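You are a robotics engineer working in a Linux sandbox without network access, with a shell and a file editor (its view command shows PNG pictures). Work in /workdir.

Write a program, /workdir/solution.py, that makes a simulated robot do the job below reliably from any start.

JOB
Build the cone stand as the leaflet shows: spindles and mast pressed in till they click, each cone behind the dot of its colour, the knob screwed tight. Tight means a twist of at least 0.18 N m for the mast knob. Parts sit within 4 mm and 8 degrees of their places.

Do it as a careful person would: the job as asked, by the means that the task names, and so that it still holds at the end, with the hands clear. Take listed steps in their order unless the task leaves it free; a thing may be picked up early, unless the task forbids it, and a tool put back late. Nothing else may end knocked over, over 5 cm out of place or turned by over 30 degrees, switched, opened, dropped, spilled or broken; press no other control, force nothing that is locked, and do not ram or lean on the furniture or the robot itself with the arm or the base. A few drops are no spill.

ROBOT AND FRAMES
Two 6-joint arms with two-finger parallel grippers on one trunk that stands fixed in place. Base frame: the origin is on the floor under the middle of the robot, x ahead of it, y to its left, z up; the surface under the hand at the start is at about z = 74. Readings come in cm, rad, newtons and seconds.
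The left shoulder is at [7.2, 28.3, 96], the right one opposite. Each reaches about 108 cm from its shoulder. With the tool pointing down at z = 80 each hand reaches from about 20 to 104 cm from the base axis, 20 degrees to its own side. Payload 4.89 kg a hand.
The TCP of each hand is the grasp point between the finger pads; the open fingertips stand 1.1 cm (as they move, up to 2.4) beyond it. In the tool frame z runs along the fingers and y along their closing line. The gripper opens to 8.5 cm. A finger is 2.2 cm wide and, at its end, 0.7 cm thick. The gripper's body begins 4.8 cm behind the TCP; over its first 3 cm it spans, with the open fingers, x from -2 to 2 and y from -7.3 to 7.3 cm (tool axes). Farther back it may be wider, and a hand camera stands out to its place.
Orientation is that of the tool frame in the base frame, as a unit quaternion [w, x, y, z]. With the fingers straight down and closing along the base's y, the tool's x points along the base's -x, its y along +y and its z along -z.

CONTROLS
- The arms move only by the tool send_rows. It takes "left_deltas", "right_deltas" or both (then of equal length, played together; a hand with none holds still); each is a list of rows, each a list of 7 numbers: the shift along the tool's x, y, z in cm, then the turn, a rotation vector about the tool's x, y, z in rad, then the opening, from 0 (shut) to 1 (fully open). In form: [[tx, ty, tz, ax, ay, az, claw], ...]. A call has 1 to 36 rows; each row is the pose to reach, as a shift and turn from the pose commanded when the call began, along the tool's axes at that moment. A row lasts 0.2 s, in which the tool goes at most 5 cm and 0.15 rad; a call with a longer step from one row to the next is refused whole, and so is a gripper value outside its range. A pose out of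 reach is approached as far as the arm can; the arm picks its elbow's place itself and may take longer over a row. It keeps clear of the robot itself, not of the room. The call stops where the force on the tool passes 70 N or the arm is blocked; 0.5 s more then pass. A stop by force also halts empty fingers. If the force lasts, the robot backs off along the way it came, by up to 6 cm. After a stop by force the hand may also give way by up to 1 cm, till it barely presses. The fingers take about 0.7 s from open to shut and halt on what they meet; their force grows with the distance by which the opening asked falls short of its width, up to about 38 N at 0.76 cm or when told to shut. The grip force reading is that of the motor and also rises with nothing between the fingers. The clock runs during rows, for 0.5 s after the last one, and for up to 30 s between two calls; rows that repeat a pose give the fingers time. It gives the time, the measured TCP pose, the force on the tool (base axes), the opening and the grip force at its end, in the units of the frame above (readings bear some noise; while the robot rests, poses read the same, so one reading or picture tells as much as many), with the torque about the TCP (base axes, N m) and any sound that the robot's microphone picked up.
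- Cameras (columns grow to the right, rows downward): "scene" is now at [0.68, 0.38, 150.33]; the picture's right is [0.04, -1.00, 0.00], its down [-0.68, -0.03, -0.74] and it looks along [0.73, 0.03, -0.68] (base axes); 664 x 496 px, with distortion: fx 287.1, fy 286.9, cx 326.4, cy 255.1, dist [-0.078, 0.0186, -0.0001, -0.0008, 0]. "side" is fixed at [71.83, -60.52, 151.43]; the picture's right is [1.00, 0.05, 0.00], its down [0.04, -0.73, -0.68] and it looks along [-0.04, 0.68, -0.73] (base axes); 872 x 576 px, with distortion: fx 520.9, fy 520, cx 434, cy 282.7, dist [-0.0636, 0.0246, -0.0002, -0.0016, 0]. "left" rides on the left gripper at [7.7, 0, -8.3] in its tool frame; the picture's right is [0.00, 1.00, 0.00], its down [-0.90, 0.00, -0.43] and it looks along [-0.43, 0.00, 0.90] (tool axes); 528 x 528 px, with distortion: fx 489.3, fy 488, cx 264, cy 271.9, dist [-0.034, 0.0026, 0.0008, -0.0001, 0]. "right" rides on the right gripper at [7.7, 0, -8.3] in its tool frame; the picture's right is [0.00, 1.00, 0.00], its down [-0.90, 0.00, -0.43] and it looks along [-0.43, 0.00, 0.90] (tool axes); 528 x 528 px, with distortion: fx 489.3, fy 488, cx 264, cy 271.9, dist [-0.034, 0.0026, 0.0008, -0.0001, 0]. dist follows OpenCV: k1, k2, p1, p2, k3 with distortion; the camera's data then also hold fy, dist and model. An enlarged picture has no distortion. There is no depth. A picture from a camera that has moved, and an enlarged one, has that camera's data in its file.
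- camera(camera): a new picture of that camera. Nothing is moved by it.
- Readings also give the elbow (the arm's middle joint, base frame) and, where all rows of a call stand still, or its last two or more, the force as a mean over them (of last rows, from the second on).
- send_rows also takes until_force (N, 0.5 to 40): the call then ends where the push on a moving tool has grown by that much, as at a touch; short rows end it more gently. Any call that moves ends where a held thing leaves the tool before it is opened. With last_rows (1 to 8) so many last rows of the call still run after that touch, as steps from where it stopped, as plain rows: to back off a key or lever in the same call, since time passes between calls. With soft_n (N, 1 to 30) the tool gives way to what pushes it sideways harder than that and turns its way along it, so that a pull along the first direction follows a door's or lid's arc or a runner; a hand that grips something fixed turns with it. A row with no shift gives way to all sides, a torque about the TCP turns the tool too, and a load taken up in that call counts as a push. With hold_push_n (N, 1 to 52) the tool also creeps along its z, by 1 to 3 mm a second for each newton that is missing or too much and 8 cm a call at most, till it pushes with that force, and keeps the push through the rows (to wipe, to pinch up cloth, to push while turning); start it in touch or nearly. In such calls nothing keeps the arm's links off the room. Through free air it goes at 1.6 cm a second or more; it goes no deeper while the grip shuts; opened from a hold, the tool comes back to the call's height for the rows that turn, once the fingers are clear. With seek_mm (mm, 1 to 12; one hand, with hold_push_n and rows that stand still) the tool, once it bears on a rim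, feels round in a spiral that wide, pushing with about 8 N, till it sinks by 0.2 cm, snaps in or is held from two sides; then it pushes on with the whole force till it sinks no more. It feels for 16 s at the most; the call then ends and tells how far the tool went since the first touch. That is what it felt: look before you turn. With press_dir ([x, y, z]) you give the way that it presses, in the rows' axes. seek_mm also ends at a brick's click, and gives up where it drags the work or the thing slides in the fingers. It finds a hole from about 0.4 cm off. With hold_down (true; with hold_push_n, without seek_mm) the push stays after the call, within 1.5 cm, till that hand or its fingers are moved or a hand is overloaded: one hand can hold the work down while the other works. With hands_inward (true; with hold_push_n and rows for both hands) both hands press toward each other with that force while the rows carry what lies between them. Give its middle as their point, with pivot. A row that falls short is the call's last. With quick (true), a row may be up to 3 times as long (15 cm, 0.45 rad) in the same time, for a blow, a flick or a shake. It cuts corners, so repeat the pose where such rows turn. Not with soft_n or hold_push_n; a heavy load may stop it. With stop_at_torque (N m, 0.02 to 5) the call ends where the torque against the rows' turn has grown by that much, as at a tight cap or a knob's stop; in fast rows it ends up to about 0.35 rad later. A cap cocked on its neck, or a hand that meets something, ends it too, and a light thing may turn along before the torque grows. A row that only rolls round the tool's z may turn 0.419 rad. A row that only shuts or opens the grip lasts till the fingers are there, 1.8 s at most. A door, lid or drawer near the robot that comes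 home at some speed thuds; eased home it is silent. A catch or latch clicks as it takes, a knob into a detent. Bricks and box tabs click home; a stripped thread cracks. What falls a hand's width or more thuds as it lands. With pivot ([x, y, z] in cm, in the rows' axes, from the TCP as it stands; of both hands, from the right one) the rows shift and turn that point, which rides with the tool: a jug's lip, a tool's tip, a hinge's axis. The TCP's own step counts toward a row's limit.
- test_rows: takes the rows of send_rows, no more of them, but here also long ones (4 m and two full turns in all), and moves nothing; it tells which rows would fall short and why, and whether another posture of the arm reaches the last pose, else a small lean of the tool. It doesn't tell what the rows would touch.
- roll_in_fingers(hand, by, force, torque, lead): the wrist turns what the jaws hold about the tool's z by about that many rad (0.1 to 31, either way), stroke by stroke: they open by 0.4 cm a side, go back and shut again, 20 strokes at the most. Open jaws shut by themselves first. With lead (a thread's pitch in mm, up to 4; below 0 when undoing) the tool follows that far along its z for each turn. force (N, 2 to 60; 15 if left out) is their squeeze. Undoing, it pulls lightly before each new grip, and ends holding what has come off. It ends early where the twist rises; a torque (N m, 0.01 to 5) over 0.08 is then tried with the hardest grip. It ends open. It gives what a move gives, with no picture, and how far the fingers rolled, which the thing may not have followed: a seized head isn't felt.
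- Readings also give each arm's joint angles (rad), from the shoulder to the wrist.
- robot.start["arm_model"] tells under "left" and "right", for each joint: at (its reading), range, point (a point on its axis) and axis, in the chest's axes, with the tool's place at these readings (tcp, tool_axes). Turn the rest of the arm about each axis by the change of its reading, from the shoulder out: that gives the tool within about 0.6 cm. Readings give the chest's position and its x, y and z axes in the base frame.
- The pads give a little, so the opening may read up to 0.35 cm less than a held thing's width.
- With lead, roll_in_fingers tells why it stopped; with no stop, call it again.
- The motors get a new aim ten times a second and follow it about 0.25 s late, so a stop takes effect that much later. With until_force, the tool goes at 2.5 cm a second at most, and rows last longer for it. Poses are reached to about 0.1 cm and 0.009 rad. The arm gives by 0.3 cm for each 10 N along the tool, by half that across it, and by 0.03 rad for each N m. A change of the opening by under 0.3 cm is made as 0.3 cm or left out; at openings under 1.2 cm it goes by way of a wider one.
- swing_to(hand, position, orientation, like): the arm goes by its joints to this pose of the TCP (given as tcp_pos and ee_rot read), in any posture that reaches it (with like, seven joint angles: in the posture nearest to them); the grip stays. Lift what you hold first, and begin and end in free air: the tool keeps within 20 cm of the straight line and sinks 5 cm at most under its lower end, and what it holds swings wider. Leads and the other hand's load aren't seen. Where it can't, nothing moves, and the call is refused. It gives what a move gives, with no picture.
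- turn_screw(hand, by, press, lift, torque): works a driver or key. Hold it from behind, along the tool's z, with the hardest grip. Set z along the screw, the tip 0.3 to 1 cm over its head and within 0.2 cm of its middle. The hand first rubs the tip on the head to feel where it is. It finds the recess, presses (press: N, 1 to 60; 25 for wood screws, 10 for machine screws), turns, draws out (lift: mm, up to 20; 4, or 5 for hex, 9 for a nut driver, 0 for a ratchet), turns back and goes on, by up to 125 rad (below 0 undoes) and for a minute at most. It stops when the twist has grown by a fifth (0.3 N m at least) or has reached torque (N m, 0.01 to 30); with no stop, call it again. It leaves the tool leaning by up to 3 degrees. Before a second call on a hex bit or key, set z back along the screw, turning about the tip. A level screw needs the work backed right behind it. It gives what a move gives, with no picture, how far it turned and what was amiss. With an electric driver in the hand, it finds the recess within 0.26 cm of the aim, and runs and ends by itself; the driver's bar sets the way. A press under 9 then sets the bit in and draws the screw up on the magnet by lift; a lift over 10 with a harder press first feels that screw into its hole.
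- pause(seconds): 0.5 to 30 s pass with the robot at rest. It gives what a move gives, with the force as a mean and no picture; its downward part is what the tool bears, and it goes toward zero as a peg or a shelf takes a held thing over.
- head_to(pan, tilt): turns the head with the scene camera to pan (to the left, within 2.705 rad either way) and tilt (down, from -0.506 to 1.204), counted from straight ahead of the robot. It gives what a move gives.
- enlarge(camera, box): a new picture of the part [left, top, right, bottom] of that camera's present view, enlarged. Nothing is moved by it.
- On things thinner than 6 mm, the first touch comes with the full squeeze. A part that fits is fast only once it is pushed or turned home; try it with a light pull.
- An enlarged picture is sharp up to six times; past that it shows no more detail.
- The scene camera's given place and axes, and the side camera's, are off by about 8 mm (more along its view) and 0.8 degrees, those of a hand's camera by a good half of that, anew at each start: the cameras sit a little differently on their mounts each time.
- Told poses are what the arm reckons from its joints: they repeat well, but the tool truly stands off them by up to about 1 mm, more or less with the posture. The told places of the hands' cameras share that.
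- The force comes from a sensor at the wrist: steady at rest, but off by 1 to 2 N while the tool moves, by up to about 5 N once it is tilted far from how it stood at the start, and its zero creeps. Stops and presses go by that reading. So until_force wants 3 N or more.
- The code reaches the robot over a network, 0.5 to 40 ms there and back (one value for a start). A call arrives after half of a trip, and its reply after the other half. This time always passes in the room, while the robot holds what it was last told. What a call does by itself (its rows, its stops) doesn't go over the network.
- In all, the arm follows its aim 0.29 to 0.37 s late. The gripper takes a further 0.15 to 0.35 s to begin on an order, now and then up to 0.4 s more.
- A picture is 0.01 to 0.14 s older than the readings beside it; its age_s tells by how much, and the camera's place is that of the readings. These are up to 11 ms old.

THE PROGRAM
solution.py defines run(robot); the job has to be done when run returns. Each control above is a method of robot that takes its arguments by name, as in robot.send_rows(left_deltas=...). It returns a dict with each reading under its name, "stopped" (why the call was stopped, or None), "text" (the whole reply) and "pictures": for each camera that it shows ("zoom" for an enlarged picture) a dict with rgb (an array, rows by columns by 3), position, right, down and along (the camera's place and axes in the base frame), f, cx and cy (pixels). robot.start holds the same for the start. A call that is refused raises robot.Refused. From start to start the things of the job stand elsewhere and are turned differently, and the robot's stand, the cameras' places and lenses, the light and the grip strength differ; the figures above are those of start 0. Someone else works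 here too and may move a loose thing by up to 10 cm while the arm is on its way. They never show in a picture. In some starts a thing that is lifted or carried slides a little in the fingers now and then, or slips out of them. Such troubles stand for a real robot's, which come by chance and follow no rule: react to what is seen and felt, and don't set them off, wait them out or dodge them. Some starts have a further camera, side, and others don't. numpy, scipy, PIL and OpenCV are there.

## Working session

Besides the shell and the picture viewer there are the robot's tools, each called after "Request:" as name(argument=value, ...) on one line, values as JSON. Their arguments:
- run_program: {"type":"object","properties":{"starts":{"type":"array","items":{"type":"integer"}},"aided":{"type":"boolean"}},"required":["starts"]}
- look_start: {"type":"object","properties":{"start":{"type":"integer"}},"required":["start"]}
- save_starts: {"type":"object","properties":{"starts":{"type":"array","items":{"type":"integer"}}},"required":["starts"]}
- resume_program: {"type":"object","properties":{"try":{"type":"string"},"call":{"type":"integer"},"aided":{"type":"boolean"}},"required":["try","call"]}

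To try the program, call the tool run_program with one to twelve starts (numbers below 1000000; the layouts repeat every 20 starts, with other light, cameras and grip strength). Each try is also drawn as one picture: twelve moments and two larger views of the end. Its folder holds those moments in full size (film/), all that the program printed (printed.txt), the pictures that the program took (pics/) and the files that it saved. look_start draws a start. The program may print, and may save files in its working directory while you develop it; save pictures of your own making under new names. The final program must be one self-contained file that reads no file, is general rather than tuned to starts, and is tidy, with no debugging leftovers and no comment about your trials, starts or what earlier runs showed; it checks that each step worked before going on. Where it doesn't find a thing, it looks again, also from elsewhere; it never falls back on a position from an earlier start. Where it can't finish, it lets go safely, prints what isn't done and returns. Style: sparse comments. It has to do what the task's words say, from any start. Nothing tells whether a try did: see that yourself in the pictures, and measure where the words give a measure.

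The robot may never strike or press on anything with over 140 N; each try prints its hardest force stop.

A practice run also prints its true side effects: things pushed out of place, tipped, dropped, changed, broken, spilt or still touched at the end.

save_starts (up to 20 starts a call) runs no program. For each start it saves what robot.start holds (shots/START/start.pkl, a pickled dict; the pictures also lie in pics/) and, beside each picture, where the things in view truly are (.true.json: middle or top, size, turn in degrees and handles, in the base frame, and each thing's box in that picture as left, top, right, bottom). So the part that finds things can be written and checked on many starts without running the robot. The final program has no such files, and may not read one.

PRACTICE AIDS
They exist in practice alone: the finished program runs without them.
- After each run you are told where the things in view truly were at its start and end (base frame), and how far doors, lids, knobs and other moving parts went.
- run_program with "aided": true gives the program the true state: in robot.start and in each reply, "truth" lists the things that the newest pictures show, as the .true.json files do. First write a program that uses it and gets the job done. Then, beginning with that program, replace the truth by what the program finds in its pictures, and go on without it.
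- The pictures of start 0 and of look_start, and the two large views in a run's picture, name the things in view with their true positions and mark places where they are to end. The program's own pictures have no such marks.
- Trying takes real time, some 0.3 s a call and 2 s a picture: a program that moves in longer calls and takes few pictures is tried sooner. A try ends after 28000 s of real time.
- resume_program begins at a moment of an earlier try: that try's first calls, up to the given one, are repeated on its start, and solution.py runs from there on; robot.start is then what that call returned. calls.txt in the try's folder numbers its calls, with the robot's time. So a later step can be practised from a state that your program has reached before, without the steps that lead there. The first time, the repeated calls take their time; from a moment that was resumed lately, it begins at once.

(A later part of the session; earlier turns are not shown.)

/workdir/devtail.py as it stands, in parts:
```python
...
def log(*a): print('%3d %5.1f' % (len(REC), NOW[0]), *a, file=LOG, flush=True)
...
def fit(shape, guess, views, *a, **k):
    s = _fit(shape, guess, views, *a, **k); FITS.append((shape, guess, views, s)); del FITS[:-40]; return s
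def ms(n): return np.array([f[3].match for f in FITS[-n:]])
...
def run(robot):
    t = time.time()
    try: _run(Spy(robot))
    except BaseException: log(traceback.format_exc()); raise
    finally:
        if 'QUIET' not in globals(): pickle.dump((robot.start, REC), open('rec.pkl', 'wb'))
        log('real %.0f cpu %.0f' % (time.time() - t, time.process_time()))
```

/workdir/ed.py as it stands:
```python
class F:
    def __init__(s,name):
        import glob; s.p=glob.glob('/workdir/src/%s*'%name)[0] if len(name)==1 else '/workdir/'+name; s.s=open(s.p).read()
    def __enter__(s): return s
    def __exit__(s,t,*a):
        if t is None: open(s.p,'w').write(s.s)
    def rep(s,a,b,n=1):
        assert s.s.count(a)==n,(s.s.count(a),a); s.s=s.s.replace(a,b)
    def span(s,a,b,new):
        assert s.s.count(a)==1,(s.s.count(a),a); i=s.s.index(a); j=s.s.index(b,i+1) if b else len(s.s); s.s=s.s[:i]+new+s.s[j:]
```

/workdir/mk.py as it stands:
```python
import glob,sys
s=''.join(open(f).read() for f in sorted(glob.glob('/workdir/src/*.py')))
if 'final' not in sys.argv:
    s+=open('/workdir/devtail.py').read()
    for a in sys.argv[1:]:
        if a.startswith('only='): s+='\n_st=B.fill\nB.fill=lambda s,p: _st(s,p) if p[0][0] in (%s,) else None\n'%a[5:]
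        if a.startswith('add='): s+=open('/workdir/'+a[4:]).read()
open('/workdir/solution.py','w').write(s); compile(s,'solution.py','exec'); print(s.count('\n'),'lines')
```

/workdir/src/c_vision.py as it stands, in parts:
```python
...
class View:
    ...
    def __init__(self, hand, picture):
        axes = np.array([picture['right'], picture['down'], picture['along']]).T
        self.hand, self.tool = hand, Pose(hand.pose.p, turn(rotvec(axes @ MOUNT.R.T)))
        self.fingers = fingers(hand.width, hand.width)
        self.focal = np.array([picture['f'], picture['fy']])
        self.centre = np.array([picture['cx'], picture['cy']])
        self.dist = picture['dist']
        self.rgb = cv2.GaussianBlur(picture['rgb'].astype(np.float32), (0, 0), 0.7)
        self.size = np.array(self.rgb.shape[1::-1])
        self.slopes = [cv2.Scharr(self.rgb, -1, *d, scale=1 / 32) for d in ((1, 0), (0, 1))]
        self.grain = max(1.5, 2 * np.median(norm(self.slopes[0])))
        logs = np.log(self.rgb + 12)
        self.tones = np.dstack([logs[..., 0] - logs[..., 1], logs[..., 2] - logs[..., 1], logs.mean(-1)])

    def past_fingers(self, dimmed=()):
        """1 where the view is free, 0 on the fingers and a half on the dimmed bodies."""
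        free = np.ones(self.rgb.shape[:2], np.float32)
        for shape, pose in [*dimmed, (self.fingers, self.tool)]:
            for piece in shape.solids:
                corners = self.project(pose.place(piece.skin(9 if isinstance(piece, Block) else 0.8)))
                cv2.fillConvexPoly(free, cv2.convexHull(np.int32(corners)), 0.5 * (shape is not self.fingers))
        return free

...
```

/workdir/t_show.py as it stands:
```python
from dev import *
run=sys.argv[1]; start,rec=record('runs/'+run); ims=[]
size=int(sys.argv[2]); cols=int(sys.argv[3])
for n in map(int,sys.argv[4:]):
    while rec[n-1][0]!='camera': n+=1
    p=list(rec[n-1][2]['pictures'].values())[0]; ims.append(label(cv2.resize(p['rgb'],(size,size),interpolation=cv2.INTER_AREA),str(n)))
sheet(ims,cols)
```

```bash
cd /workdir; awk '$1>=66 && $1<=86' runs/024_start17/log.txt | cut -c1-330;  awk '$1>=86 && $1<=96' runs/024_start19/log.txt | cut -c1-330; sed -n '/^def follow_slide/,/^def /p' src/c_vision.py
```

```text
 66 128.7   mv l 1 [0. 0. 0. 0. 0. 0. 0.] -> [65.14 29.75 82.56] F [-0.2 -0.1  0.5] Tz 0.01 w 1.2
 66 128.7 take hold [ 0.04 -0.    8.11] ax[-0.  0. -1.] yaw180 w1.20 (0.2s)
 67 130.7   mv l 6 [ -0.33  -0.   -11.15  -0.     0.     0.     0.  ] -> [65.14 29.74 93.69] F [ 0.  -0.1 -1. ] Tz -0.01 w 1.2
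 68 133.8   mv l 12 [ -7.9  -32.73   0.21   0.01   0.03   0.35   0.  ] -> [73.15 -2.97 93.68] F [ 0.2  0.4 -0.2] Tz -0.01 w 1.2
 69 135.5   mv l 5 [-0.05  0.04  7.94  0.   -0.   -0.    0.  ] -> [73.3  -2.97 85.74] F [-0.1  0.1  0.1] Tz 0.0 w 1.2
 70 135.5   cam left 22
 70 135.5 check_hold hold [ 0.08 -0.02  8.09] ax[-0.01 -0.   -1.  ] yaw180 0.33/0.29 n16 first0.31 best0.37 ERR[ 0.16 -0.08 -0.05] tilt2 yaw-108.0 (0.1s)
 70 135.5 track_base [74.62 -3.05 74.08] ax[0. 0. 1.] yaw-95 m[0.83] w[0.76] (0.0s)
 71 137.1   mv l 3 [ 0.07  0.05  1.17  0.   -0.   -0.    0.  ] -> [73.27 -2.89 84.62] F [ 0.3 -0.3  0.1] Tz 0.0 w 1.2
 72 139.8   mv l 11 [0.01 0.01 1.45 0.   0.   0.   0.  ] until_force=5 -> [73.28 -2.87 83.64] F [0.2 0.1 0.8] Tz 0.0 w 1.2 stopped in row 11 (left hand): the force on the tool changed by as much as was asked; the commanded pose now lies on the row's line, as far along as the tool got
 73 157.1   mv l 2 [0. 0. 0. 0. 0. 0. 0.] hold_push_n=8 seek_mm=5 -> [73.69 -3.2  83.46] F [4.4 2.7 6.8] Tz -0.02 w 1.16 the left tool went since the first touch: [0.4, -0.31, -0.18]
 74 158.1   mv l 6 [ 0.02 -0.    1.09  0.    0.    0.    0.  ] until_force=5 -> [73.66 -3.22 83.47] F [ 0.   0.3 -0.1] Tz 0.0 w 1.16 stopped in row 2 (left hand): the force on the tool changed by as much as was asked; the commanded pose now lies on the row's line, as far along as the tool got
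 75 175.4   mv l 2 [0. 0. 0. 0. 0. 0. 0.] hold_push_n=8 seek_mm=9 -> [73.95 -2.85 83.32] F [-0.6 -1.2  9. ] Tz 0.02 w 1.16 the left tool went since the first touch: [0.38, 0.39, -0.15]
 76 176.6   mv l 6 [0.01 0.01 0.95 0.   0.   0.   0.  ] until_force=5 -> [73.94 -2.88 83.33] F [0.7 0.  1.2] Tz 0.0 w 1.16 stopped in row 3 (left hand): the force on the tool changed by as much as was asked; the commanded pose now lies on the row's line, as far along as the tool got
 76 176.6 insert False try0 left0.76 [] (0.1s)
 77 178.3   mv l 5 [ -0.09  -0.05 -10.36  -0.     0.    -0.     0.  ] -> [74.01 -2.84 93.67] F [ 0.   0.  -0.3] Tz -0.02 w 1.16
 78 179.6   mv l 3 [ 0.69 -0.33 -0.03 -0.   -0.   -0.02  0.  ] -> [73.29 -2.9  93.63] F [ 0.6  0.2 -0.4] Tz 0.0 w 1.16
 79 181.3   mv l 5 [ 0.09  0.02  7.86 -0.   -0.    0.    0.  ] -> [73.2  -2.82 85.83] F [0.1 0.5 0.2] Tz 0.01 w 1.16
 80 181.3   cam left 23
 80 181.3 check_hold hold [ 1.41 -0.06  7.68] ax[-0.22  0.   -0.98] yaw-180 0.48/0.38 n16 first0.09 best0.43 ERR[ 0.04 -0.11 -0.06] tilt12 yaw-93.0 (0.1s)
 80 181.3 track_base [74.61 -3.04 74.06] ax[0. 0. 1.] yaw-95 m[0.83] w[0.77] (0.0s)
 81 183.0   mv l 4 [ 0.28 -0.06  1.56 -0.   -0.21  0.    0.  ] -> [72.96 -2.84 84.29] F [-0.2  0.4  0. ] Tz 0.01 w 1.16
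 82 185.9   mv l 11 [ 0.32 -0.01  1.39  0.    0.    0.    0.  ] until_force=5 -> [72.96 -2.84 82.87] F [-0.2  0.2  0. ] Tz 0.01 w 1.16
 83 187.9   mv l 6 [ 0.18 -0.    0.79  0.    0.    0.    0.  ] until_force=5 -> [72.98 -2.84 82.3 ] F [-0.1  0.1  1. ] Tz 0.02 w 1.16 stopped in row 6 (left hand): the force on the tool changed by as much as was asked; the commanded pose now lies on the row's line, as far along as the tool got
 84 190.2   mv l 8 [0. 0. 0. 0. 0. 0. 0.] hold_push_n=15 -> [72.98 -2.84 82.21] F [-2.6  1.9 14.7] Tz 0.02 w 1.16 heard: snap
 84 190.2 insert True try1 left-0.05 ['snap'] (0.0s)
 85 192.0   mv l 1 [0.   0.   0.   0.   0.   0.   0.34] -> [72.98 -2.83 82.2 ] F [-0.2 -0.2  0.1] Tz 0.03 w 2.92
 86 193.5   mv l 4 [-1.3   0.02 -5.76  0.    0.   -0.    0.34] -> [72.99 -2.82 87.28] F [-0.2 -0.3 -1.1] Tz 0.0 w 2.92
 86 167.6   mv l 6 [ -0.02   0.07 -10.93   0.     0.    -0.     0.  ] -> [84.1  34.97 93.59] F [ 0.   0.5 -0.8] Tz -0.01 w 1.2
 87 171.2   mv l 15 [  8.58 -43.2   -0.35   0.01  -0.     0.47   0.  ] -> [75.49 -8.23 93.75] F [ 0.1  0.7 -0.9] Tz 0.0 w 1.2
 88 172.8   mv l 5 [-0.01  0.06  8.07 -0.01 -0.   -0.    0.  ] -> [75.51 -8.18 85.72] F [-0.3  0.4 -0.7] Tz 0.01 w 1.2
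 89 172.8   cam left 26
 89 172.8 check_hold hold [0.88 0.06 8.16] ax[-0.12  0.01 -0.99] yaw-180 0.42/0.37 n16 first0.29 best0.39 ERR[-0.27  0.26 -0.07] tilt0 yaw-111.0 (0.1s)
 89 172.8 track_base [76.59 -0.63 73.97] ax[0. 0. 1.] yaw-87 m[0.59] w[0.58] (0.0s)
 90 174.2   mv l 3 [ 0.04 -0.08  1.15 -0.01 -0.12 -0.01  0.  ] -> [75.48 -8.23 84.56] F [-0.2  0.3 -0.5] Tz 0.01 w 1.2
 91 176.7   mv l 11 [ 0.17 -0.01  1.38  0.    0.    0.    0.  ] until_force=5 -> [75.45 -8.23 83.74] F [0.1 0.3 0.1] Tz 0.01 w 1.2 stopped in row 10 (left hand): the force on the tool changed by as much as was asked; the commanded pose now lies on the row's line, as far along as the tool got
 92 193.2   mv l 2 [0. 0. 0. 0. 0. 0. 0.] hold_push_n=8 seek_mm=5 -> [75.09 -7.91 82.53] F [-1.1  0.2  0.6] Tz -0.01 w 1.17 the left tool went since the first touch: [-0.38, 0.32, -1.19] stopped in row 2 (left hand): it sank and bears again, or is held from two sides; the commanded pose is now the measured one
 93 194.5   mv l 3 [0.02 0.   0.16 0.   0.   0.   0.  ] until_force=5 -> [75.08 -7.92 82.52] F [-1.3  0.5  3. ] Tz -0.02 w 1.17
 94 196.7   mv l 8 [0. 0. 0. 0. 0. 0. 0.] hold_push_n=16 -> [75.17 -8.01 82.39] F [ 0.  -1.4 14.9] Tz 0.0 w 1.17 heard: snap
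 94 196.7 insert True try0 left-0.18 ['snap'] (0.0s)
 95 198.8   mv l 1 [0.   0.   0.   0.   0.   0.   0.34] -> [75.18 -8.01 82.39] F [-0.6  0.6 -1.1] Tz 0.0 w 2.96
 96 200.2   mv l 4 [-0.65 -0.09 -5.47 -0.    0.   -0.    0.34] -> [75.08 -7.9  86.96] F [-0.3  0.3 -1.3] Tz -0.01 w 2.96
def follow_slide(shape, pose, pivot, view):
    """Finds a part that is held at pivot, where it may have slid up or down in the fingers, or swung between them.

    One view tells little along its own direction, so the plainest kind of slide that fits is taken."""
    across = view.tool.R[:, 1]
    frame = np.c_[np.cross(across, -UP), across, -UP]

    def score(sighting):
        return (sighting.match + sighting.worst) / 2

    def best_fit(drops, swings, leeway):
        starts = [Pose(pivot - drop * UP, turn(angle * across)) for drop in drops for angle in swings]
        return max((fit(shape, start @ pose.shifted(-pivot), [view], [0.04, 0.08, leeway[0], 0.008, leeway[1], 0.005],
                        frame=frame, pivot=start.p) for start in starts), key=score)

    drops, swings = np.arange(-2, 4) * 0.4, np.arange(-4, 5) * 0.08
    best = best_fit([0], [0], (0.06, 0.004))
    for sighting, gain in (best_fit(drops, [0], (0.3, 0.004)), 0.06), (best_fit([0], swings, (0.08, 0.04)), 0.08):
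        best = sighting if score(sighting) > score(best) + gain else best
    if score(best) < 0.28:
        both = best_fit(drops, 1.5 * swings, (0.3, 0.06))
        best = both if score(both) > score(best) + 0.15 else best
    return best


def tint(shape, pose, view):
```

```bash
cd /workdir; python3 t_show.py runs/024_start17 520 2 70 80 && cp v/a.png v/b.png; python3 t_show.py runs/024_start19 520 2 69 89; python3 -c "
import cv2,numpy as np
cv2.imwrite('v/a.png',np.vstack([cv2.imread('v/b.png'),cv2.imread('v/a.png')]))"
```

```text
Traceback (most recent call last):
  File "/workdir/t_show.py", line 2, in <module>
    run=sys.argv[1]; start,rec=record('runs/'+run); ims=[]
                               ~~~~~~^^^^^^^^^^^^^
  File "/workdir/dev.py", line 47, in record
    start,rec=pickle.load(open(run+'/rec.pkl','rb'))[:2]
                          ~~~~^^^^^^^^^^^^^^^^^^^^^
FileNotFoundError: [Errno 2] No such file or directory: 'runs/runs/024_start17/rec.pkl'
Traceback (most recent call last):
  File "/workdir/t_show.py", line 2, in <module>
    run=sys.argv[1]; start,rec=record('runs/'+run); ims=[]
                               ~~~~~~^^^^^^^^^^^^^
  File "/workdir/dev.py", line 47, in record
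    start,rec=pickle.load(open(run+'/rec.pkl','rb'))[:2]
                          ~~~~^^^^^^^^^^^^^^^^^^^^^
FileNotFoundError: [Errno 2] No such file or directory: 'runs/runs/024_start19/rec.pkl'
Traceback (most recent call last):
  File "<string>", line 3, in <module>
    cv2.imwrite('v/a.png',np.vstack([cv2.imread('v/b.png'),cv2.imread('v/a.png')]))
                          ~~~~~~~~~^^^^^^^^^^^^^^^^^^^^^^^^^^^^^^^^^^^^^^^^^^^^^^^
ValueError: all the input array dimensions except for the concatenation axis must match exactly, but along dimension 1, the array at index 0 has size 1200 and the array at index 1 has size 1600
```

View /workdir/v/a.png

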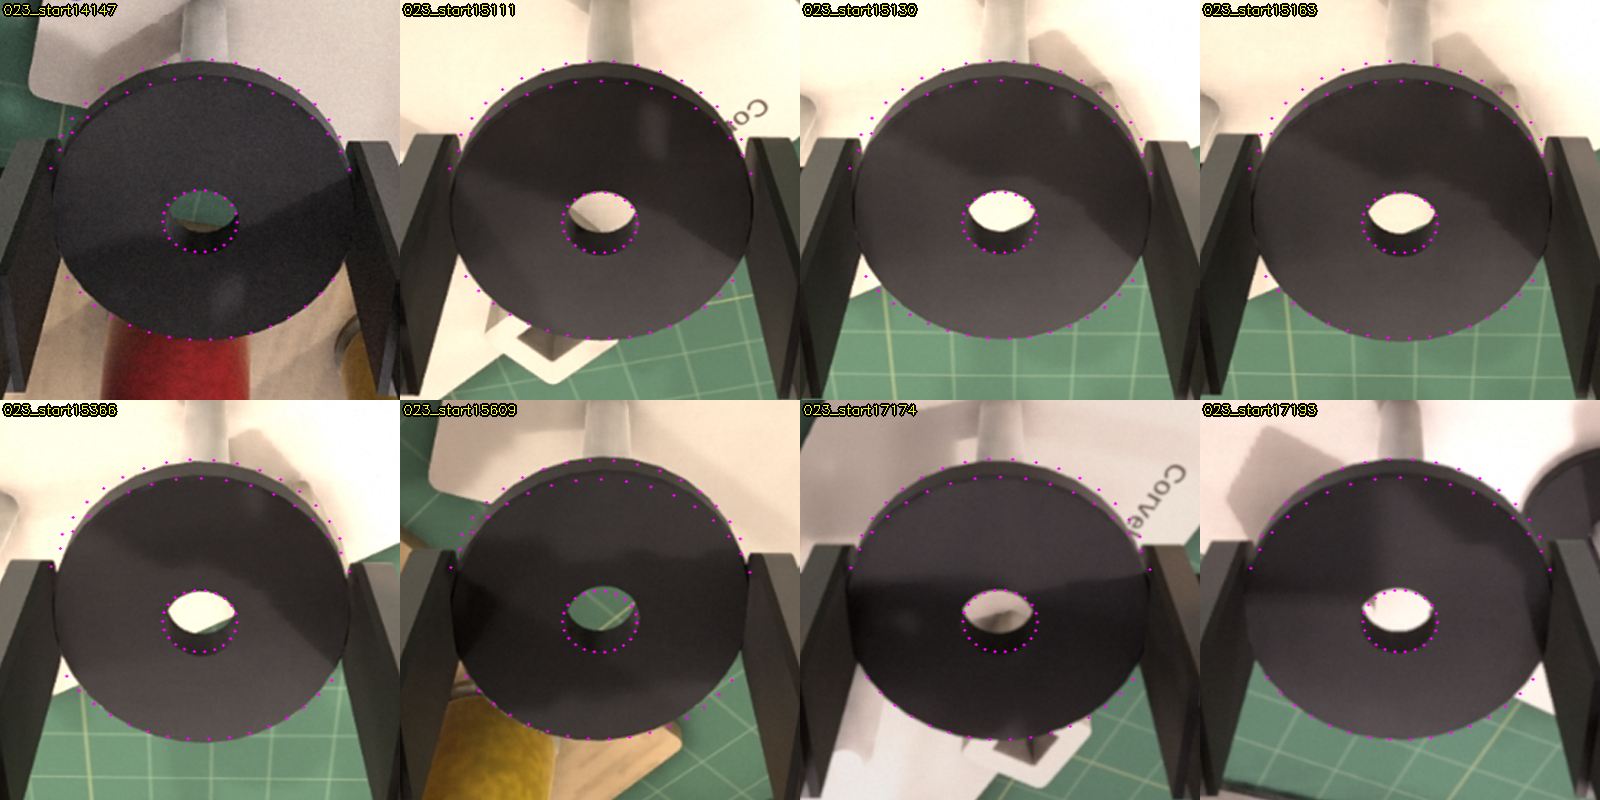

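```bash
cd /workdir; python3 t_show.py 024_start17 520 2 70 80 && cp v/a.png v/b.png; python3 t_show.py 024_start19 520 2 69 89; python3 -c "
import cv2,numpy as np
cv2.imwrite('v/a.png',np.vstack([cv2.imread('v/b.png'),cv2.imread('v/a.png')]))"
```

```text
(no output)
```

View /workdir/v/a.png

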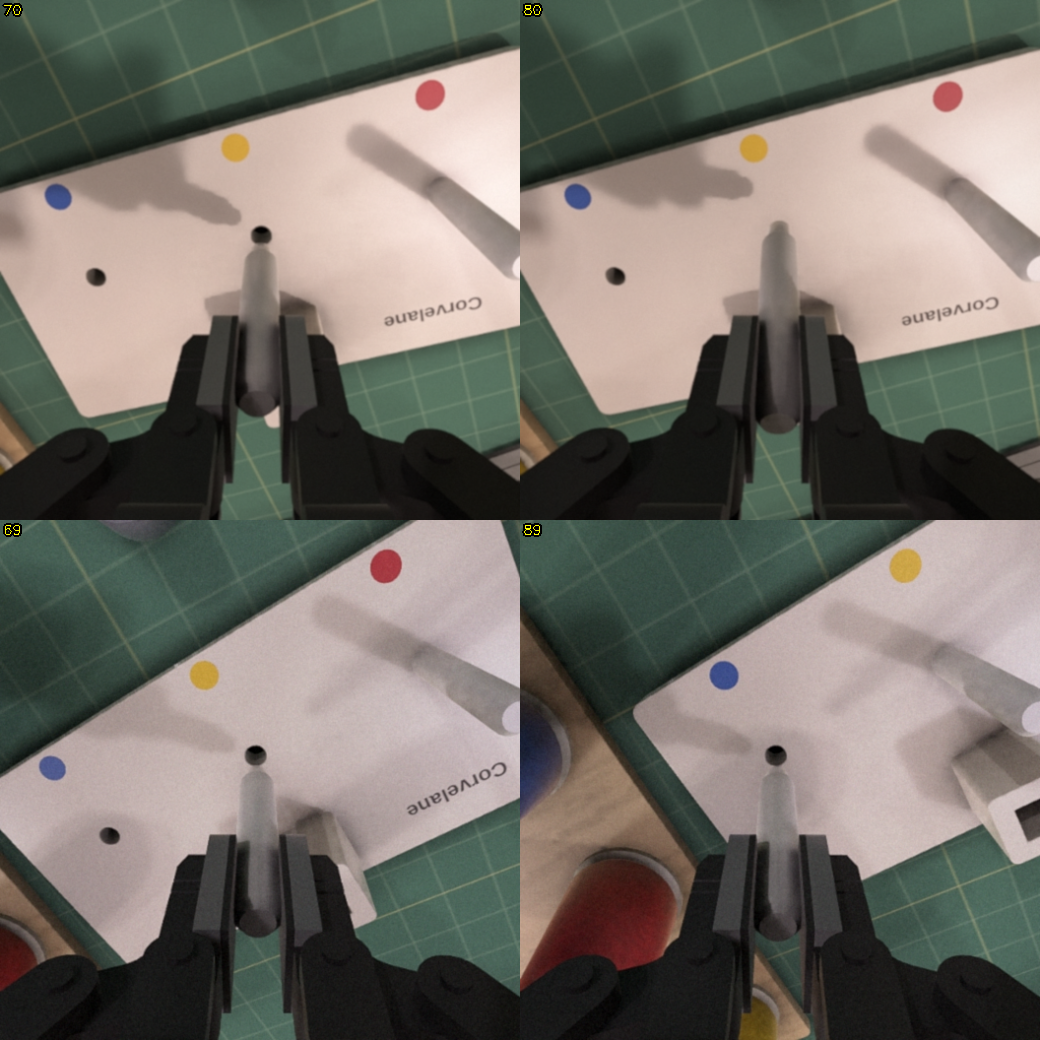

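Request:
run_program(starts=[42,43,44,46,47,48,49,50,51,53,56,58], aided=true)

```text
start 42: the program ran to its end; ended at 762 s after 380 calls; force stops 0; side effects: none; picture: runs/025_start42/film.png
truly, at the start (base frame, cm): cone stand base middle [75.4, -8.7, 76.8], turned -77.0 degrees; felt pad middle [64.6, 11.7, 76.8], turned -87.0 degrees; cone holder middle [84.8, 22.6, 77.2], turned -82.0 degrees; felt pad middle [73.1, 12.2, 76.8], turned -87.0 degrees; cone holder middle [72.7, 20.1, 77.2], turned -87.0 degrees; felt pad middle [81.6, 12.6, 76.8], turned -87.0 degrees; cone holder middle [62.0, -1.3, 75.5], turned -158.0 degrees; embroidery cone middle [73.1, -28.8, 79.0], turned -90.0 degrees; embroidery cone middle [81.9, -28.7, 79.0], turned -90.0 degrees; embroidery cone middle [64.3, -28.8, 79.0], turned -90.0 degrees; thread guide middle [73.2, -44.5, 75.9], turned 0.0 degrees; spindle middle [63.9, 25.5, 78.6], turned -87.0 degrees; spindle middle [72.4, 25.9, 78.6], turned -87.0 degrees; spindle middle [80.9, 26.4, 78.6], turned -87.0 degrees; square mast middle [83.1, -36.0, 83.8], turned -90.0 degrees; mast knob middle [64.1, -38.1, 75.6], turned -90.0 degrees
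truly, at the end (base frame, cm): cone stand base middle [75.4, -8.7, 76.8], turned -77.0 degrees; felt pad middle [74.1, -9.0, 75.9], turned -90.0 degrees; cone holder middle [75.7, -16.4, 77.7], turned -129.0 degrees; felt pad middle [72.4, -1.8, 75.9], turned -106.0 degrees; cone holder middle [74.1, -9.1, 77.7], turned -104.0 degrees; felt pad middle [75.7, -16.3, 75.9], turned -151.0 degrees; cone holder middle [72.4, -1.7, 77.7], turned 169.0 degrees; embroidery cone middle [72.4, -1.7, 80.4], turned -32.0 degrees; embroidery cone middle [74.1, -9.0, 80.4], turned -16.0 degrees; embroidery cone middle [75.8, -16.4, 80.4], turned -137.0 degrees; thread guide middle [76.8, -8.3, 91.7], turned -79.0 degrees; spindle middle [74.1, -9.0, 78.5], turned -119.0 degrees; spindle middle [72.4, -1.7, 78.5], turned -105.0 degrees; spindle middle [75.7, -16.3, 78.5], turned -119.0 degrees; square mast middle [79.1, -7.9, 84.7], turned -77.0 degrees; mast knob middle [79.1, -7.9, 93.6], turned 56.0 degrees
446 examine the yellow cone is not where it was

start 43: the program ran to its end; ended at 800 s after 381 calls; force stops 0; side effects: none; picture: runs/025_start43/film.png
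truly, at the start (base frame, cm): cone stand base middle [72.6, -4.9, 76.8], turned -82.0 degrees; felt pad middle [66.2, 17.4, 76.8], turned -91.0 degrees; cone holder middle [58.9, 17.5, 75.5], turned -139.0 degrees; felt pad middle [74.7, 17.3, 76.8], turned -91.0 degrees; cone holder middle [74.8, 25.3, 77.2], turned -91.0 degrees; felt pad middle [83.2, 17.3, 76.8], turned -91.0 degrees; cone holder middle [91.5, 23.9, 75.5], turned 63.0 degrees; embroidery cone middle [74.0, -23.2, 79.0], turned -90.0 degrees; embroidery cone middle [82.8, -23.2, 79.0], turned -90.0 degrees; embroidery cone middle [65.2, -23.2, 79.0], turned -90.0 degrees; thread guide middle [74.0, -38.9, 75.9], turned 0.0 degrees; spindle middle [66.3, 31.2, 78.6], turned -91.0 degrees; spindle middle [74.8, 31.1, 78.6], turned -91.0 degrees; spindle middle [83.3, 31.0, 78.6], turned -91.0 degrees; square mast middle [84.0, -30.5, 83.8], turned -90.0 degrees; mast knob middle [65.0, -32.5, 75.6], turned -90.0 degrees
truly, at the end (base frame, cm): cone stand base middle [72.6, -4.9, 76.8], turned -82.0 degrees; felt pad middle [71.3, -5.1, 75.9], turned -97.0 degrees; cone holder middle [70.2, 2.4, 77.7], turned 168.0 degrees; felt pad middle [70.2, 2.4, 75.9], turned -128.0 degrees; cone holder middle [71.3, -5.1, 77.7], turned -113.0 degrees; felt pad middle [72.3, -12.6, 75.9], turned -143.0 degrees; cone holder middle [72.2, -12.5, 77.7], turned 14.0 degrees; embroidery cone middle [70.3, 2.5, 80.4], turned -37.0 degrees; embroidery cone middle [71.2, -4.9, 80.4], turned 7.0 degrees; embroidery cone middle [72.2, -12.4, 80.4], turned -23.0 degrees; thread guide middle [74.0, -4.6, 91.7], turned -84.0 degrees; spindle middle [71.2, -5.1, 78.5], turned -112.0 degrees; spindle middle [70.3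, 2.4, 78.5], turned -113.0 degrees; spindle middle [72.2, -12.5, 78.5], turned -128.0 degrees; square mast middle [76.4, -4.4, 84.7], turned -83.0 degrees; mast knob middle [76.4, -4.4, 93.6], turned 55.0 degrees
426 examine the cone holder is not where it was

start 44: the simulator could not run this start; take another

start 46: the simulator could not run this start; take another

start 47: the simulator could not run this start; take another

start 48: the program ran to its end; ended at 789 s after 366 calls; force stops 0; side effects: none; picture: runs/025_start48/film.png
truly, at the start (base frame, cm): cone stand base middle [62.0, -6.2, 76.8], turned -90.0 degrees; felt pad middle [57.4, 11.0, 76.8], turned -90.0 degrees; cone holder middle [50.7, 30.3, 75.5], turned 154.0 degrees; felt pad middle [65.9, 11.0, 76.8], turned -90.0 degrees; cone holder middle [65.9, 19.0, 77.2], turned -90.0 degrees; felt pad middle [74.4, 10.9, 76.8], turned -90.0 degrees; cone holder middle [59.1, 32.2, 75.5], turned 77.0 degrees; embroidery cone middle [62.4, -28.9, 79.0], turned -94.0 degrees; embroidery cone middle [71.1, -29.6, 79.0], turned -94.0 degrees; embroidery cone middle [53.6, -28.2, 79.0], turned -94.0 degrees; thread guide middle [61.2, -44.5, 75.9], turned -4.0 degrees; spindle middle [57.5, 24.8, 78.6], turned -90.0 degrees; spindle middle [66.0, 24.8, 78.6], turned -90.0 degrees; spindle middle [74.5, 24.7, 78.6], turned -90.0 degrees; square mast middle [71.8, -36.9, 83.8], turned -94.0 degrees; mast knob middle [52.7, -37.5, 75.6], turned -94.0 degrees
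truly, at the end (base frame, cm): cone stand base middle [62.0, -6.2, 76.8], turned -90.0 degrees; felt pad middle [60.6, 1.3, 75.9], turned -121.0 degrees; cone holder middle [60.6, -6.2, 77.7], turned 155.0 degrees; felt pad middle [60.6, -6.2, 75.9], turned -107.0 degrees; cone holder middle [60.6, 1.4, 77.7], turned -135.0 degrees; felt pad middle [60.6, -13.7, 75.9], turned -150.0 degrees; cone holder middle [60.6, -13.8, 77.7], turned -58.0 degrees; embroidery cone middle [60.7, 1.4, 80.4], turned -50.0 degrees; embroidery cone middle [60.6, -6.1, 80.4], turned -80.0 degrees; embroidery cone middle [60.6, -13.7, 80.4], turned -34.0 degrees; thread guide middle [63.4, -6.2, 91.7], turned -91.0 degrees; spindle middle [60.6, 1.3, 78.5], turned -120.0 degrees; spindle middle [60.6, -6.2, 78.5], turned -121.0 degrees; spindle middle [60.6, -13.7, 78.5], turned -120.0 degrees; square mast middle [65.8, -6.2, 84.7], turned -90.0 degrees; mast knob middle [65.8, -6.2, 93.6], turned 46.0 degrees

start 49: the simulator could not run this start; take another

start 50: the simulator could not run this start; take another

start 51: the program ran to its end; ended at 871 s after 395 calls; force stops 0; side effects: none; picture: runs/025_start51/film.png
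truly, at the start (base frame, cm): cone stand base middle [75.8, 1.6, 76.8], turned -88.0 degrees; felt pad middle [72.5, 21.7, 76.8], turned -90.0 degrees; cone holder middle [64.4, 28.8, 75.3], turned -91.0 degrees; felt pad middle [81.0, 21.7, 76.8], turned -90.0 degrees; cone holder middle [81.0, 29.7, 77.2], turned -90.0 degrees; felt pad middle [89.5, 21.8, 76.8], turned -90.0 degrees; cone holder middle [79.1, 41.7, 75.5], turned -75.0 degrees; embroidery cone middle [77.8, -17.7, 79.0], turned -92.0 degrees; embroidery cone middle [86.6, -18.1, 79.0], turned -92.0 degrees; embroidery cone middle [69.0, -17.3, 79.0], turned -92.0 degrees; thread guide middle [77.1, -33.4, 75.9], turned -2.0 degrees; spindle middle [72.5, 35.5, 78.6], turned -90.0 degrees; spindle middle [81.0, 35.5, 78.6], turned -90.0 degrees; spindle middle [89.5, 35.6, 78.6], turned -90.0 degrees; square mast middle [87.5, -25.4, 83.8], turned -92.0 degrees; mast knob middle [68.4, -26.6, 75.6], turned -92.0 degrees
truly, at the end (base frame, cm): cone stand base middle [75.8, 1.6, 76.8], turned -88.0 degrees; felt pad middle [74.2, 9.1, 75.9], turned -133.0 degrees; cone holder middle [74.4, 1.5, 77.7], turned 160.0 degrees; felt pad middle [74.4, 1.6, 75.9], turned -118.0 degrees; cone holder middle [74.2, 9.1, 77.7], turned -148.0 degrees; felt pad middle [74.6, -5.9, 75.9], turned -158.0 degrees; cone holder middle [74.7, -5.9, 77.7], turned -165.0 degrees; embroidery cone middle [74.3, 9.2, 80.4], turned -61.0 degrees; embroidery cone middle [74.4, 1.7, 80.4], turned 0.0 degrees; embroidery cone middle [74.7, -5.8, 80.4], turned -31.0 degrees; thread guide middle [77.2, 1.7, 91.7], turned -89.0 degrees; spindle middle [74.2, 9.1, 78.5], turned -103.0 degrees; spindle middle [74.4, 1.6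, 78.5], turned -90.0 degrees; spindle middle [74.6, -5.9, 78.5], turned -90.0 degrees; square mast middle [79.6, 1.8, 84.7], turned -88.0 degrees; mast knob middle [79.6, 1.8, 93.6], turned 51.0 degrees
481 advance the left hand was stopped: stopped in row 8 (left hand): the held thing left the tool; the commanded pose is now the measured one
482 check_hold the cone holder is no longer held

start 53: the program ran to its end; ended at 849 s after 375 calls; force stops 0; side effects: none; picture: runs/025_start53/film.png
truly, at the start (base frame, cm): cone stand base middle [69.8, 7.2, 76.8], turned -93.0 degrees; felt pad middle [63.1, 25.1, 76.8], turned -89.0 degrees; cone holder middle [59.4, 43.0, 75.5], turned 68.0 degrees; felt pad middle [71.6, 25.3, 76.8], turned -89.0 degrees; cone holder middle [71.4, 33.3, 77.2], turned -89.0 degrees; felt pad middle [80.1, 25.5, 76.8], turned -89.0 degrees; cone holder middle [83.3, 46.9, 75.5], turned -100.0 degrees; embroidery cone middle [69.3, -11.4, 79.0], turned -87.0 degrees; embroidery cone middle [78.1, -11.0, 79.0], turned -87.0 degrees; embroidery cone middle [60.5, -11.8, 79.0], turned -87.0 degrees; thread guide middle [70.1, -27.1, 75.9], turned 3.0 degrees; spindle middle [62.8, 38.9, 78.6], turned -89.0 degrees; spindle middle [71.3, 39.1, 78.6], turned -89.0 degrees; spindle middle [79.8, 39.3, 78.6], turned -89.0 degrees; square mast middle [79.7, -18.2, 83.8], turned -87.0 degrees; mast knob middle [60.8, -21.1, 75.6], turned -87.0 degrees
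truly, at the end (base frame, cm): cone stand base middle [69.8, 7.2, 76.8], turned -93.0 degrees; felt pad middle [68.4, 7.2, 75.9], turned -122.0 degrees; cone holder middle [68.4, 7.2, 77.7], turned 109.0 degrees; felt pad middle [68.8, 14.7, 75.9], turned -152.0 degrees; cone holder middle [68.9, 14.7, 77.7], turned -138.0 degrees; felt pad middle [68.0, -0.2, 75.9], turned -148.0 degrees; cone holder middle [68.0, -0.3, 77.7], turned 121.0 degrees; embroidery cone middle [68.8, 14.7, 80.4], turned -61.0 degrees; embroidery cone middle [68.4, 7.3, 80.4], turned -1.0 degrees; embroidery cone middle [68.0, -0.1, 80.4], turned -46.0 degrees; thread guide middle [71.2, 7.1, 91.7], turned -95.0 degrees; spindle middle [68.4, 7.2, 78.5], turned -122.0 degrees; spindle middle [68.8, 14.7, 78.5], turned -122.0 degrees; spindle middle [68.0, -0.3, 78.5], turned -123.0 degrees; square mast middle [73.6, 6.9, 84.7], turned -94.0 degrees; mast knob middle [73.6, 6.9, 93.6], turned 47.0 degrees

start 56: the simulator could not run this start; take another

start 58: the program did not end by itself; ended at 143 s after 74 calls; force stops 0; side effects: none; picture: runs/025_start58/film.png
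truly, at the start (base frame, cm): cone stand base middle [68.6, 1.4, 76.8], turned -98.0 degrees; felt pad middle [57.3, 23.2, 76.8], turned -97.0 degrees; cone holder middle [80.9, 44.1, 75.5], turned -57.0 degrees; felt pad middle [65.7, 22.2, 76.8], turned -97.0 degrees; cone holder middle [66.7, 30.2, 77.2], turned -97.0 degrees; felt pad middle [74.2, 21.2, 76.8], turned -97.0 degrees; cone holder middle [74.1, 44.1, 75.5], turned 50.0 degrees; embroidery cone middle [68.4, -17.7, 79.0], turned -84.0 degrees; embroidery cone middle [77.2, -16.7, 79.0], turned -84.0 degrees; embroidery cone middle [59.7, -18.6, 79.0], turned -84.0 degrees; thread guide middle [70.1, -33.3, 75.9], turned 6.0 degrees; spindle middle [58.9, 36.9, 78.6], turned -97.0 degrees; spindle middle [67.4, 35.9, 78.6], turned -97.0 degrees; spindle middle [75.8, 34.9, 78.6], turned -97.0 degrees; square mast middle [79.2, -23.9, 83.8], turned -84.0 degrees; mast knob middle [60.5, -27.9, 75.6], turned -84.0 degrees
truly, at the end (base frame, cm): cone stand base middle [68.6, 1.4, 76.8], turned -98.0 degrees; felt pad middle [57.3, 23.2, 76.8], turned -97.0 degrees; cone holder middle [80.9, 44.1, 75.5], turned -57.0 degrees; felt pad middle [65.7, 22.2, 76.8], turned -97.0 degrees; cone holder middle [66.7, 30.2, 77.2], turned -97.0 degrees; felt pad middle [74.2, 21.2, 76.8], turned -97.0 degrees; cone holder middle [74.1, 44.1, 75.5], turned 50.0 degrees; embroidery cone middle [68.4, -17.7, 79.0], turned -84.0 degrees; embroidery cone middle [77.2, -16.7, 79.0], turned -84.0 degrees; embroidery cone middle [59.7, -18.6, 79.0], turned -84.0 degrees; thread guide middle [70.1, -33.3, 75.9], turned 6.0 degrees; spindle middle [58.9, 36.9, 78.6], turned -97.0 degrees; spindle middle [68.2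, 9.0, 78.5], turned -119.0 degrees; spindle middle [67.2, 1.6, 78.5], turned -120.0 degrees; square mast middle [79.2, -23.9, 83.8], turned -84.0 degrees; mast knob middle [60.5, -27.9, 75.6], turned -84.0 degrees
```

```bash
cd /workdir; free -m; cat /sys/fs/cgroup/memory.max /sys/fs/cgroup/memory.peak /sys/fs/cgroup/memory.events 2>/dev/null; df -h /workdir /tmp | cat; ls runs | grep 025; for s in 44 46 47 49 50 56 58; do echo == $s; ls runs/025_start$s 2>/dev/null; tail -3 runs/025_start$s/log.txt 2>/dev/null | cut -c1-250; cat runs/025_start$s/printed.txt 2>/dev/null | tail -5; done; ./chk runs/025_start{42,43,48,51,53}
```

```text
               total        used        free      shared  buff/cache   available
Mem:            3984         354        3642          13         211        3629
Swap:              0           0           0
Filesystem      Size  Used Avail Use% Mounted on
/dev/vda        252G  3.6G   78G   5% /
/dev/vda        252G  3.6G   78G   5% /
025_start42
025_start43
025_start44
025_start46
025_start47
025_start48
025_start49
025_start50
025_start51
025_start53
025_start56
025_start58
== 44
log.txt
pics
printed.txt
solution.py
 46  83.7   mv l 8 [ 0.01 -0.01  3.28  0.    0.    0.    0.34] until_force=5 -> [65.55 30.22 82.46] F [-0.5  0.3  0.6] Tz 0.02 w 2.88
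 47  85.9   mv l 1 [0. 0. 0. 0. 0. 0. 0.] -> [65.56 30.22 82.47] F [-0.4 -0.4  0.7] Tz 0.01 w 1.2
 47  85.9 take hold [0.02 0.   8.12] ax[-0.  0. -1.] yaw180 w1.20 (0.2s)
== 46
log.txt
pics
printed.txt
solution.py
 39  75.3   mv r 19 [ 39.41 -40.49   7.46  -0.35   0.06   0.33   1.  ] -> [ 41.88 -49.84 109.11] F [ 1.   0.5 -0.9] Tz 0.0 w 8.52
 40  80.0   mv l 15 [-32.16 -21.09  20.93   0.01  -0.38   0.03   0.34] -> [74.19 28.98 88.19] F [-0.8 -0.2 -0.4] Tz 0.02 w 2.88
 41  80.0   cam left 16
== 47
log.txt
pics
printed.txt
solution.py
 41  69.5   cam right 16
 42  72.7   mv r 11 [-10.22 -14.73   0.18  -0.01   0.    -1.2    1.  ] -> [ 78.81 -29.17 108.97] F [0.1 0.  0.1] Tz 0.0 w 8.51
 43  72.7   cam right 17
== 49
log.txt
pics
printed.txt
solution.py
 43  84.6   mv l 4 [0.01 0.01 4.19 0.   0.   0.   0.34] until_force=7 -> [69.09 35.33 85.94] F [0.9 0.1 0.2] Tz 0.02 w 2.83
 44  84.6   cam left 17
 44  84.6 examine spindle [68.93 35.34 74.47] ax[0. 0. 1.] yaw0 m[0.7  0.71] w[0.66 0.67] tint1.00 ERR[-0.07  0.04 -0.03] tilt0 yaw-90.0 (0.0s)
== 50
log.txt
pics
printed.txt
solution.py
 97 200.5   mv l 3 [ 0.02 -0.01 -0.73 -0.01 -0.01  0.    0.34] -> [60.26 -6.36 88.06] F [ 0.  -0.4 -0.7] Tz -0.01 w 2.96
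 98 200.5   cam left 27
 98 200.5 track_base [63.86  0.24 73.86] ax[0. 0. 1.] yaw-108 m[0.57] w[0.51] (26.2s)
== 56
log.txt
pics
printed.txt
solution.py
 79 188.9 track_base [65.24  0.24 74.04] ax[0. 0. 1.] yaw-80 m[0.71] w[0.62] (0.1s)
 79 188.9 sits True m[0.52] w[0.45] off[-0.04  0.02  0.18] (36.4s)
 79 188.9 finish ==== DONE spindle (36.4s)
== 58
calls.txt
film
film.png
log.txt
pics
printed.txt
solution.py
 72 133.5   mv l 6 [0.   0.   0.82 0.   0.   0.   0.  ] until_force=5 -> [67.14  1.53 82.78] F [ 0.7 -0.1  1.2] Tz 0.01 w 1.21 stopped in row 5 (left hand): the force on the tool changed by as much as was asked; the commanded pose now lies on the row
 73 135.8   mv l 8 [0. 0. 0. 0. 0. 0. 0.] hold_push_n=16 -> [67.18  1.58 82.64] F [-3.4  2.4 17.3] Tz 0.0 w 1.21 heard: snap
 73 135.8 insert True try0 left-0.00 ['snap'] (5.9s)
== runs/025_start42: 380 761.5 real 1819 cpu 77
222 445.5 !! examine Trouble the yellow cone is not where it was
15
368 738.0 tighten (np.float64(5.387999999999997), np.float64(0.22000000000000003)) (0.1s)
375 750.4 tighten (np.float64(0.32799999999999996), np.float64(0.32)) (0.0s)
== runs/025_start43: 381 800.5 real 1805 cpu 74
194 426.2 !! examine Trouble the cone holder is not where it was
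15
377 791.1 tighten (np.float64(5.155999999999999), np.float64(0.255)) (0.1s)
== runs/025_start48: 366 789.3 real 1851 cpu 88
15
362 780.4 tighten (np.float64(5.276000000000001), np.float64(0.24)) (0.1s)
== runs/025_start51: 395 870.5 real 2012 cpu 89
213 480.6 !! advance Trouble the left hand was stopped: stopped in row 8 (left hand): the held thing left the tool; the commanded pose is now the meas
215 482.1 !! check_hold Trouble the cone holder is no longer held
15
391 861.1 tighten (np.float64(5.199999999999999), np.float64(0.24)) (0.1s)
== runs/025_start53: 375 849.2 real 1890 cpu 97
15
371 839.8 tighten (np.float64(5.356000000000001), np.float64(0.24)) (0.1s)
```

```bash
cd /workdir; grep -n "\.rgb" src/*.py dev.py t_*.py | cut -c1-160; python3 - <<'E'
from ed import F
with F('c') as f:
    f.rep('''        self.rgb = cv2.GaussianBlur(picture['rgb'].astype(np.float32), (0, 0), 0.7)
        self.size = np.array(self.rgb.shape[1::-1])
        self.slopes = [cv2.Scharr(self.rgb, -1, *d, scale=1 / 32) for d in ((1, 0), (0, 1))]
''','''        rgb = cv2.GaussianBlur(picture['rgb'].astype(np.float32), (0, 0), 0.7)
        self.size = np.array(rgb.shape[1::-1])
        self.slopes = [cv2.Scharr(rgb, -1, *d, scale=1 / 32) for d in ((1, 0), (0, 1))]
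''')
    f.rep("logs = np.log(self.rgb + 12)","logs = np.log(rgb + 12)")
    f.rep("np.ones(self.rgb.shape[:2], np.float32)","np.ones(self.size[::-1], np.float32)")
with F('devtail.py') as f:
    f.rep("log('real %.0f cpu %.0f' % (time.time() - t, time.process_time()))","log('real %.0f cpu %.0f rss %d' % (time.time() - t, time.process_time(), __import__('resource').getrusage(0).ru_maxrss // 1024))")
    f.rep("FITS.append((shape, guess, views, s))","FITS.append((shape, guess, None, s))")
E
python3 mk.py; for s in 42 43 51; do echo == $s; ./lg 025_start$s '!!|hunt|find |plan' 170 | awk '$1>40' | grep -A3 '!!'; done
```

```text
src/c_vision.py:38:        self.rgb = cv2.GaussianBlur(picture['rgb'].astype(np.float32), (0, 0), 0.7)
src/c_vision.py:39:        self.size = np.array(self.rgb.shape[1::-1])
src/c_vision.py:40:        self.slopes = [cv2.Scharr(self.rgb, -1, *d, scale=1 / 32) for d in ((1, 0), (0, 1))]
src/c_vision.py:42:        logs = np.log(self.rgb + 12)
src/c_vision.py:47:        free = np.ones(self.rgb.shape[:2], np.float32)
t_col.py:11:            c=lab(v.rgb); g=(c[...,0]<-.1)&(c[...,1]<.15)&(c[...,1]>-.5); mat=np.median(c[g],0); m.append(np.r_[mat,g.mean()]); c=c-mat
t_ex.py:6:    px=v.project(s.pose.place(SPINDLE.shape.pieces[0].probes(0))); print((sample(v.tones,px)-v.hand.mat_tone).T.round(2), sample(v.rgb,px).T.round())
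1758 lines
== 42
222 445.5 !! examine Trouble the yellow cone is not where it was
229 456.4 find ('yellow cone', ['[ 73.47 -29.92 74.77] ax[0 0 1.] yaw-0 ERR[-0.03 -0.02 0.02] tilt0 yaw-89.0'])
229 456.4 hunt ok
229 456.4 plan yellow cone right z6.6 tilt0.00 w4.8/6.5 [ 73.47 -29.92 82.48] ax[ 0. 0. -1.] yaw180
== 43
194 426.2 !! examine Trouble the cone holder is not where it was
201 436.9 find ('cone holder', ['[97.16 25.29 74. ] ax[0. 0. 1.] yaw-0 ERR[-0.04 -0.11 0.05] tilt0 yaw65.0'])
201 436.9 hunt ok
201 436.9 plan cone holder left z1.5 tilt0.15 w3.0/4.7 [96.93 25.29 77.02] ax[ 0.15 0 -0.99] yaw-180
== 51
213 480.6 !! advance Trouble the left hand was stopped: stopped in row 8 (left hand): the held thing left the tool; the commanded pose is now the measured one
215 482.1 !! check_hold Trouble the cone holder is no longer held
222 494.5 find ('cone holder', ['[77.99 29.58 75.75] ax[ 0. 0 1.] yaw0 ERR[-0.01 0.08 0.1 ] tilt0 yaw-106.0'])
222 494.5 hunt ok
222 494.5 plan cone holder left z1.5 tilt0.00 w3.0/4.7 [77.99 29.58 78.78] ax[0 0. -1.] yaw-180
```

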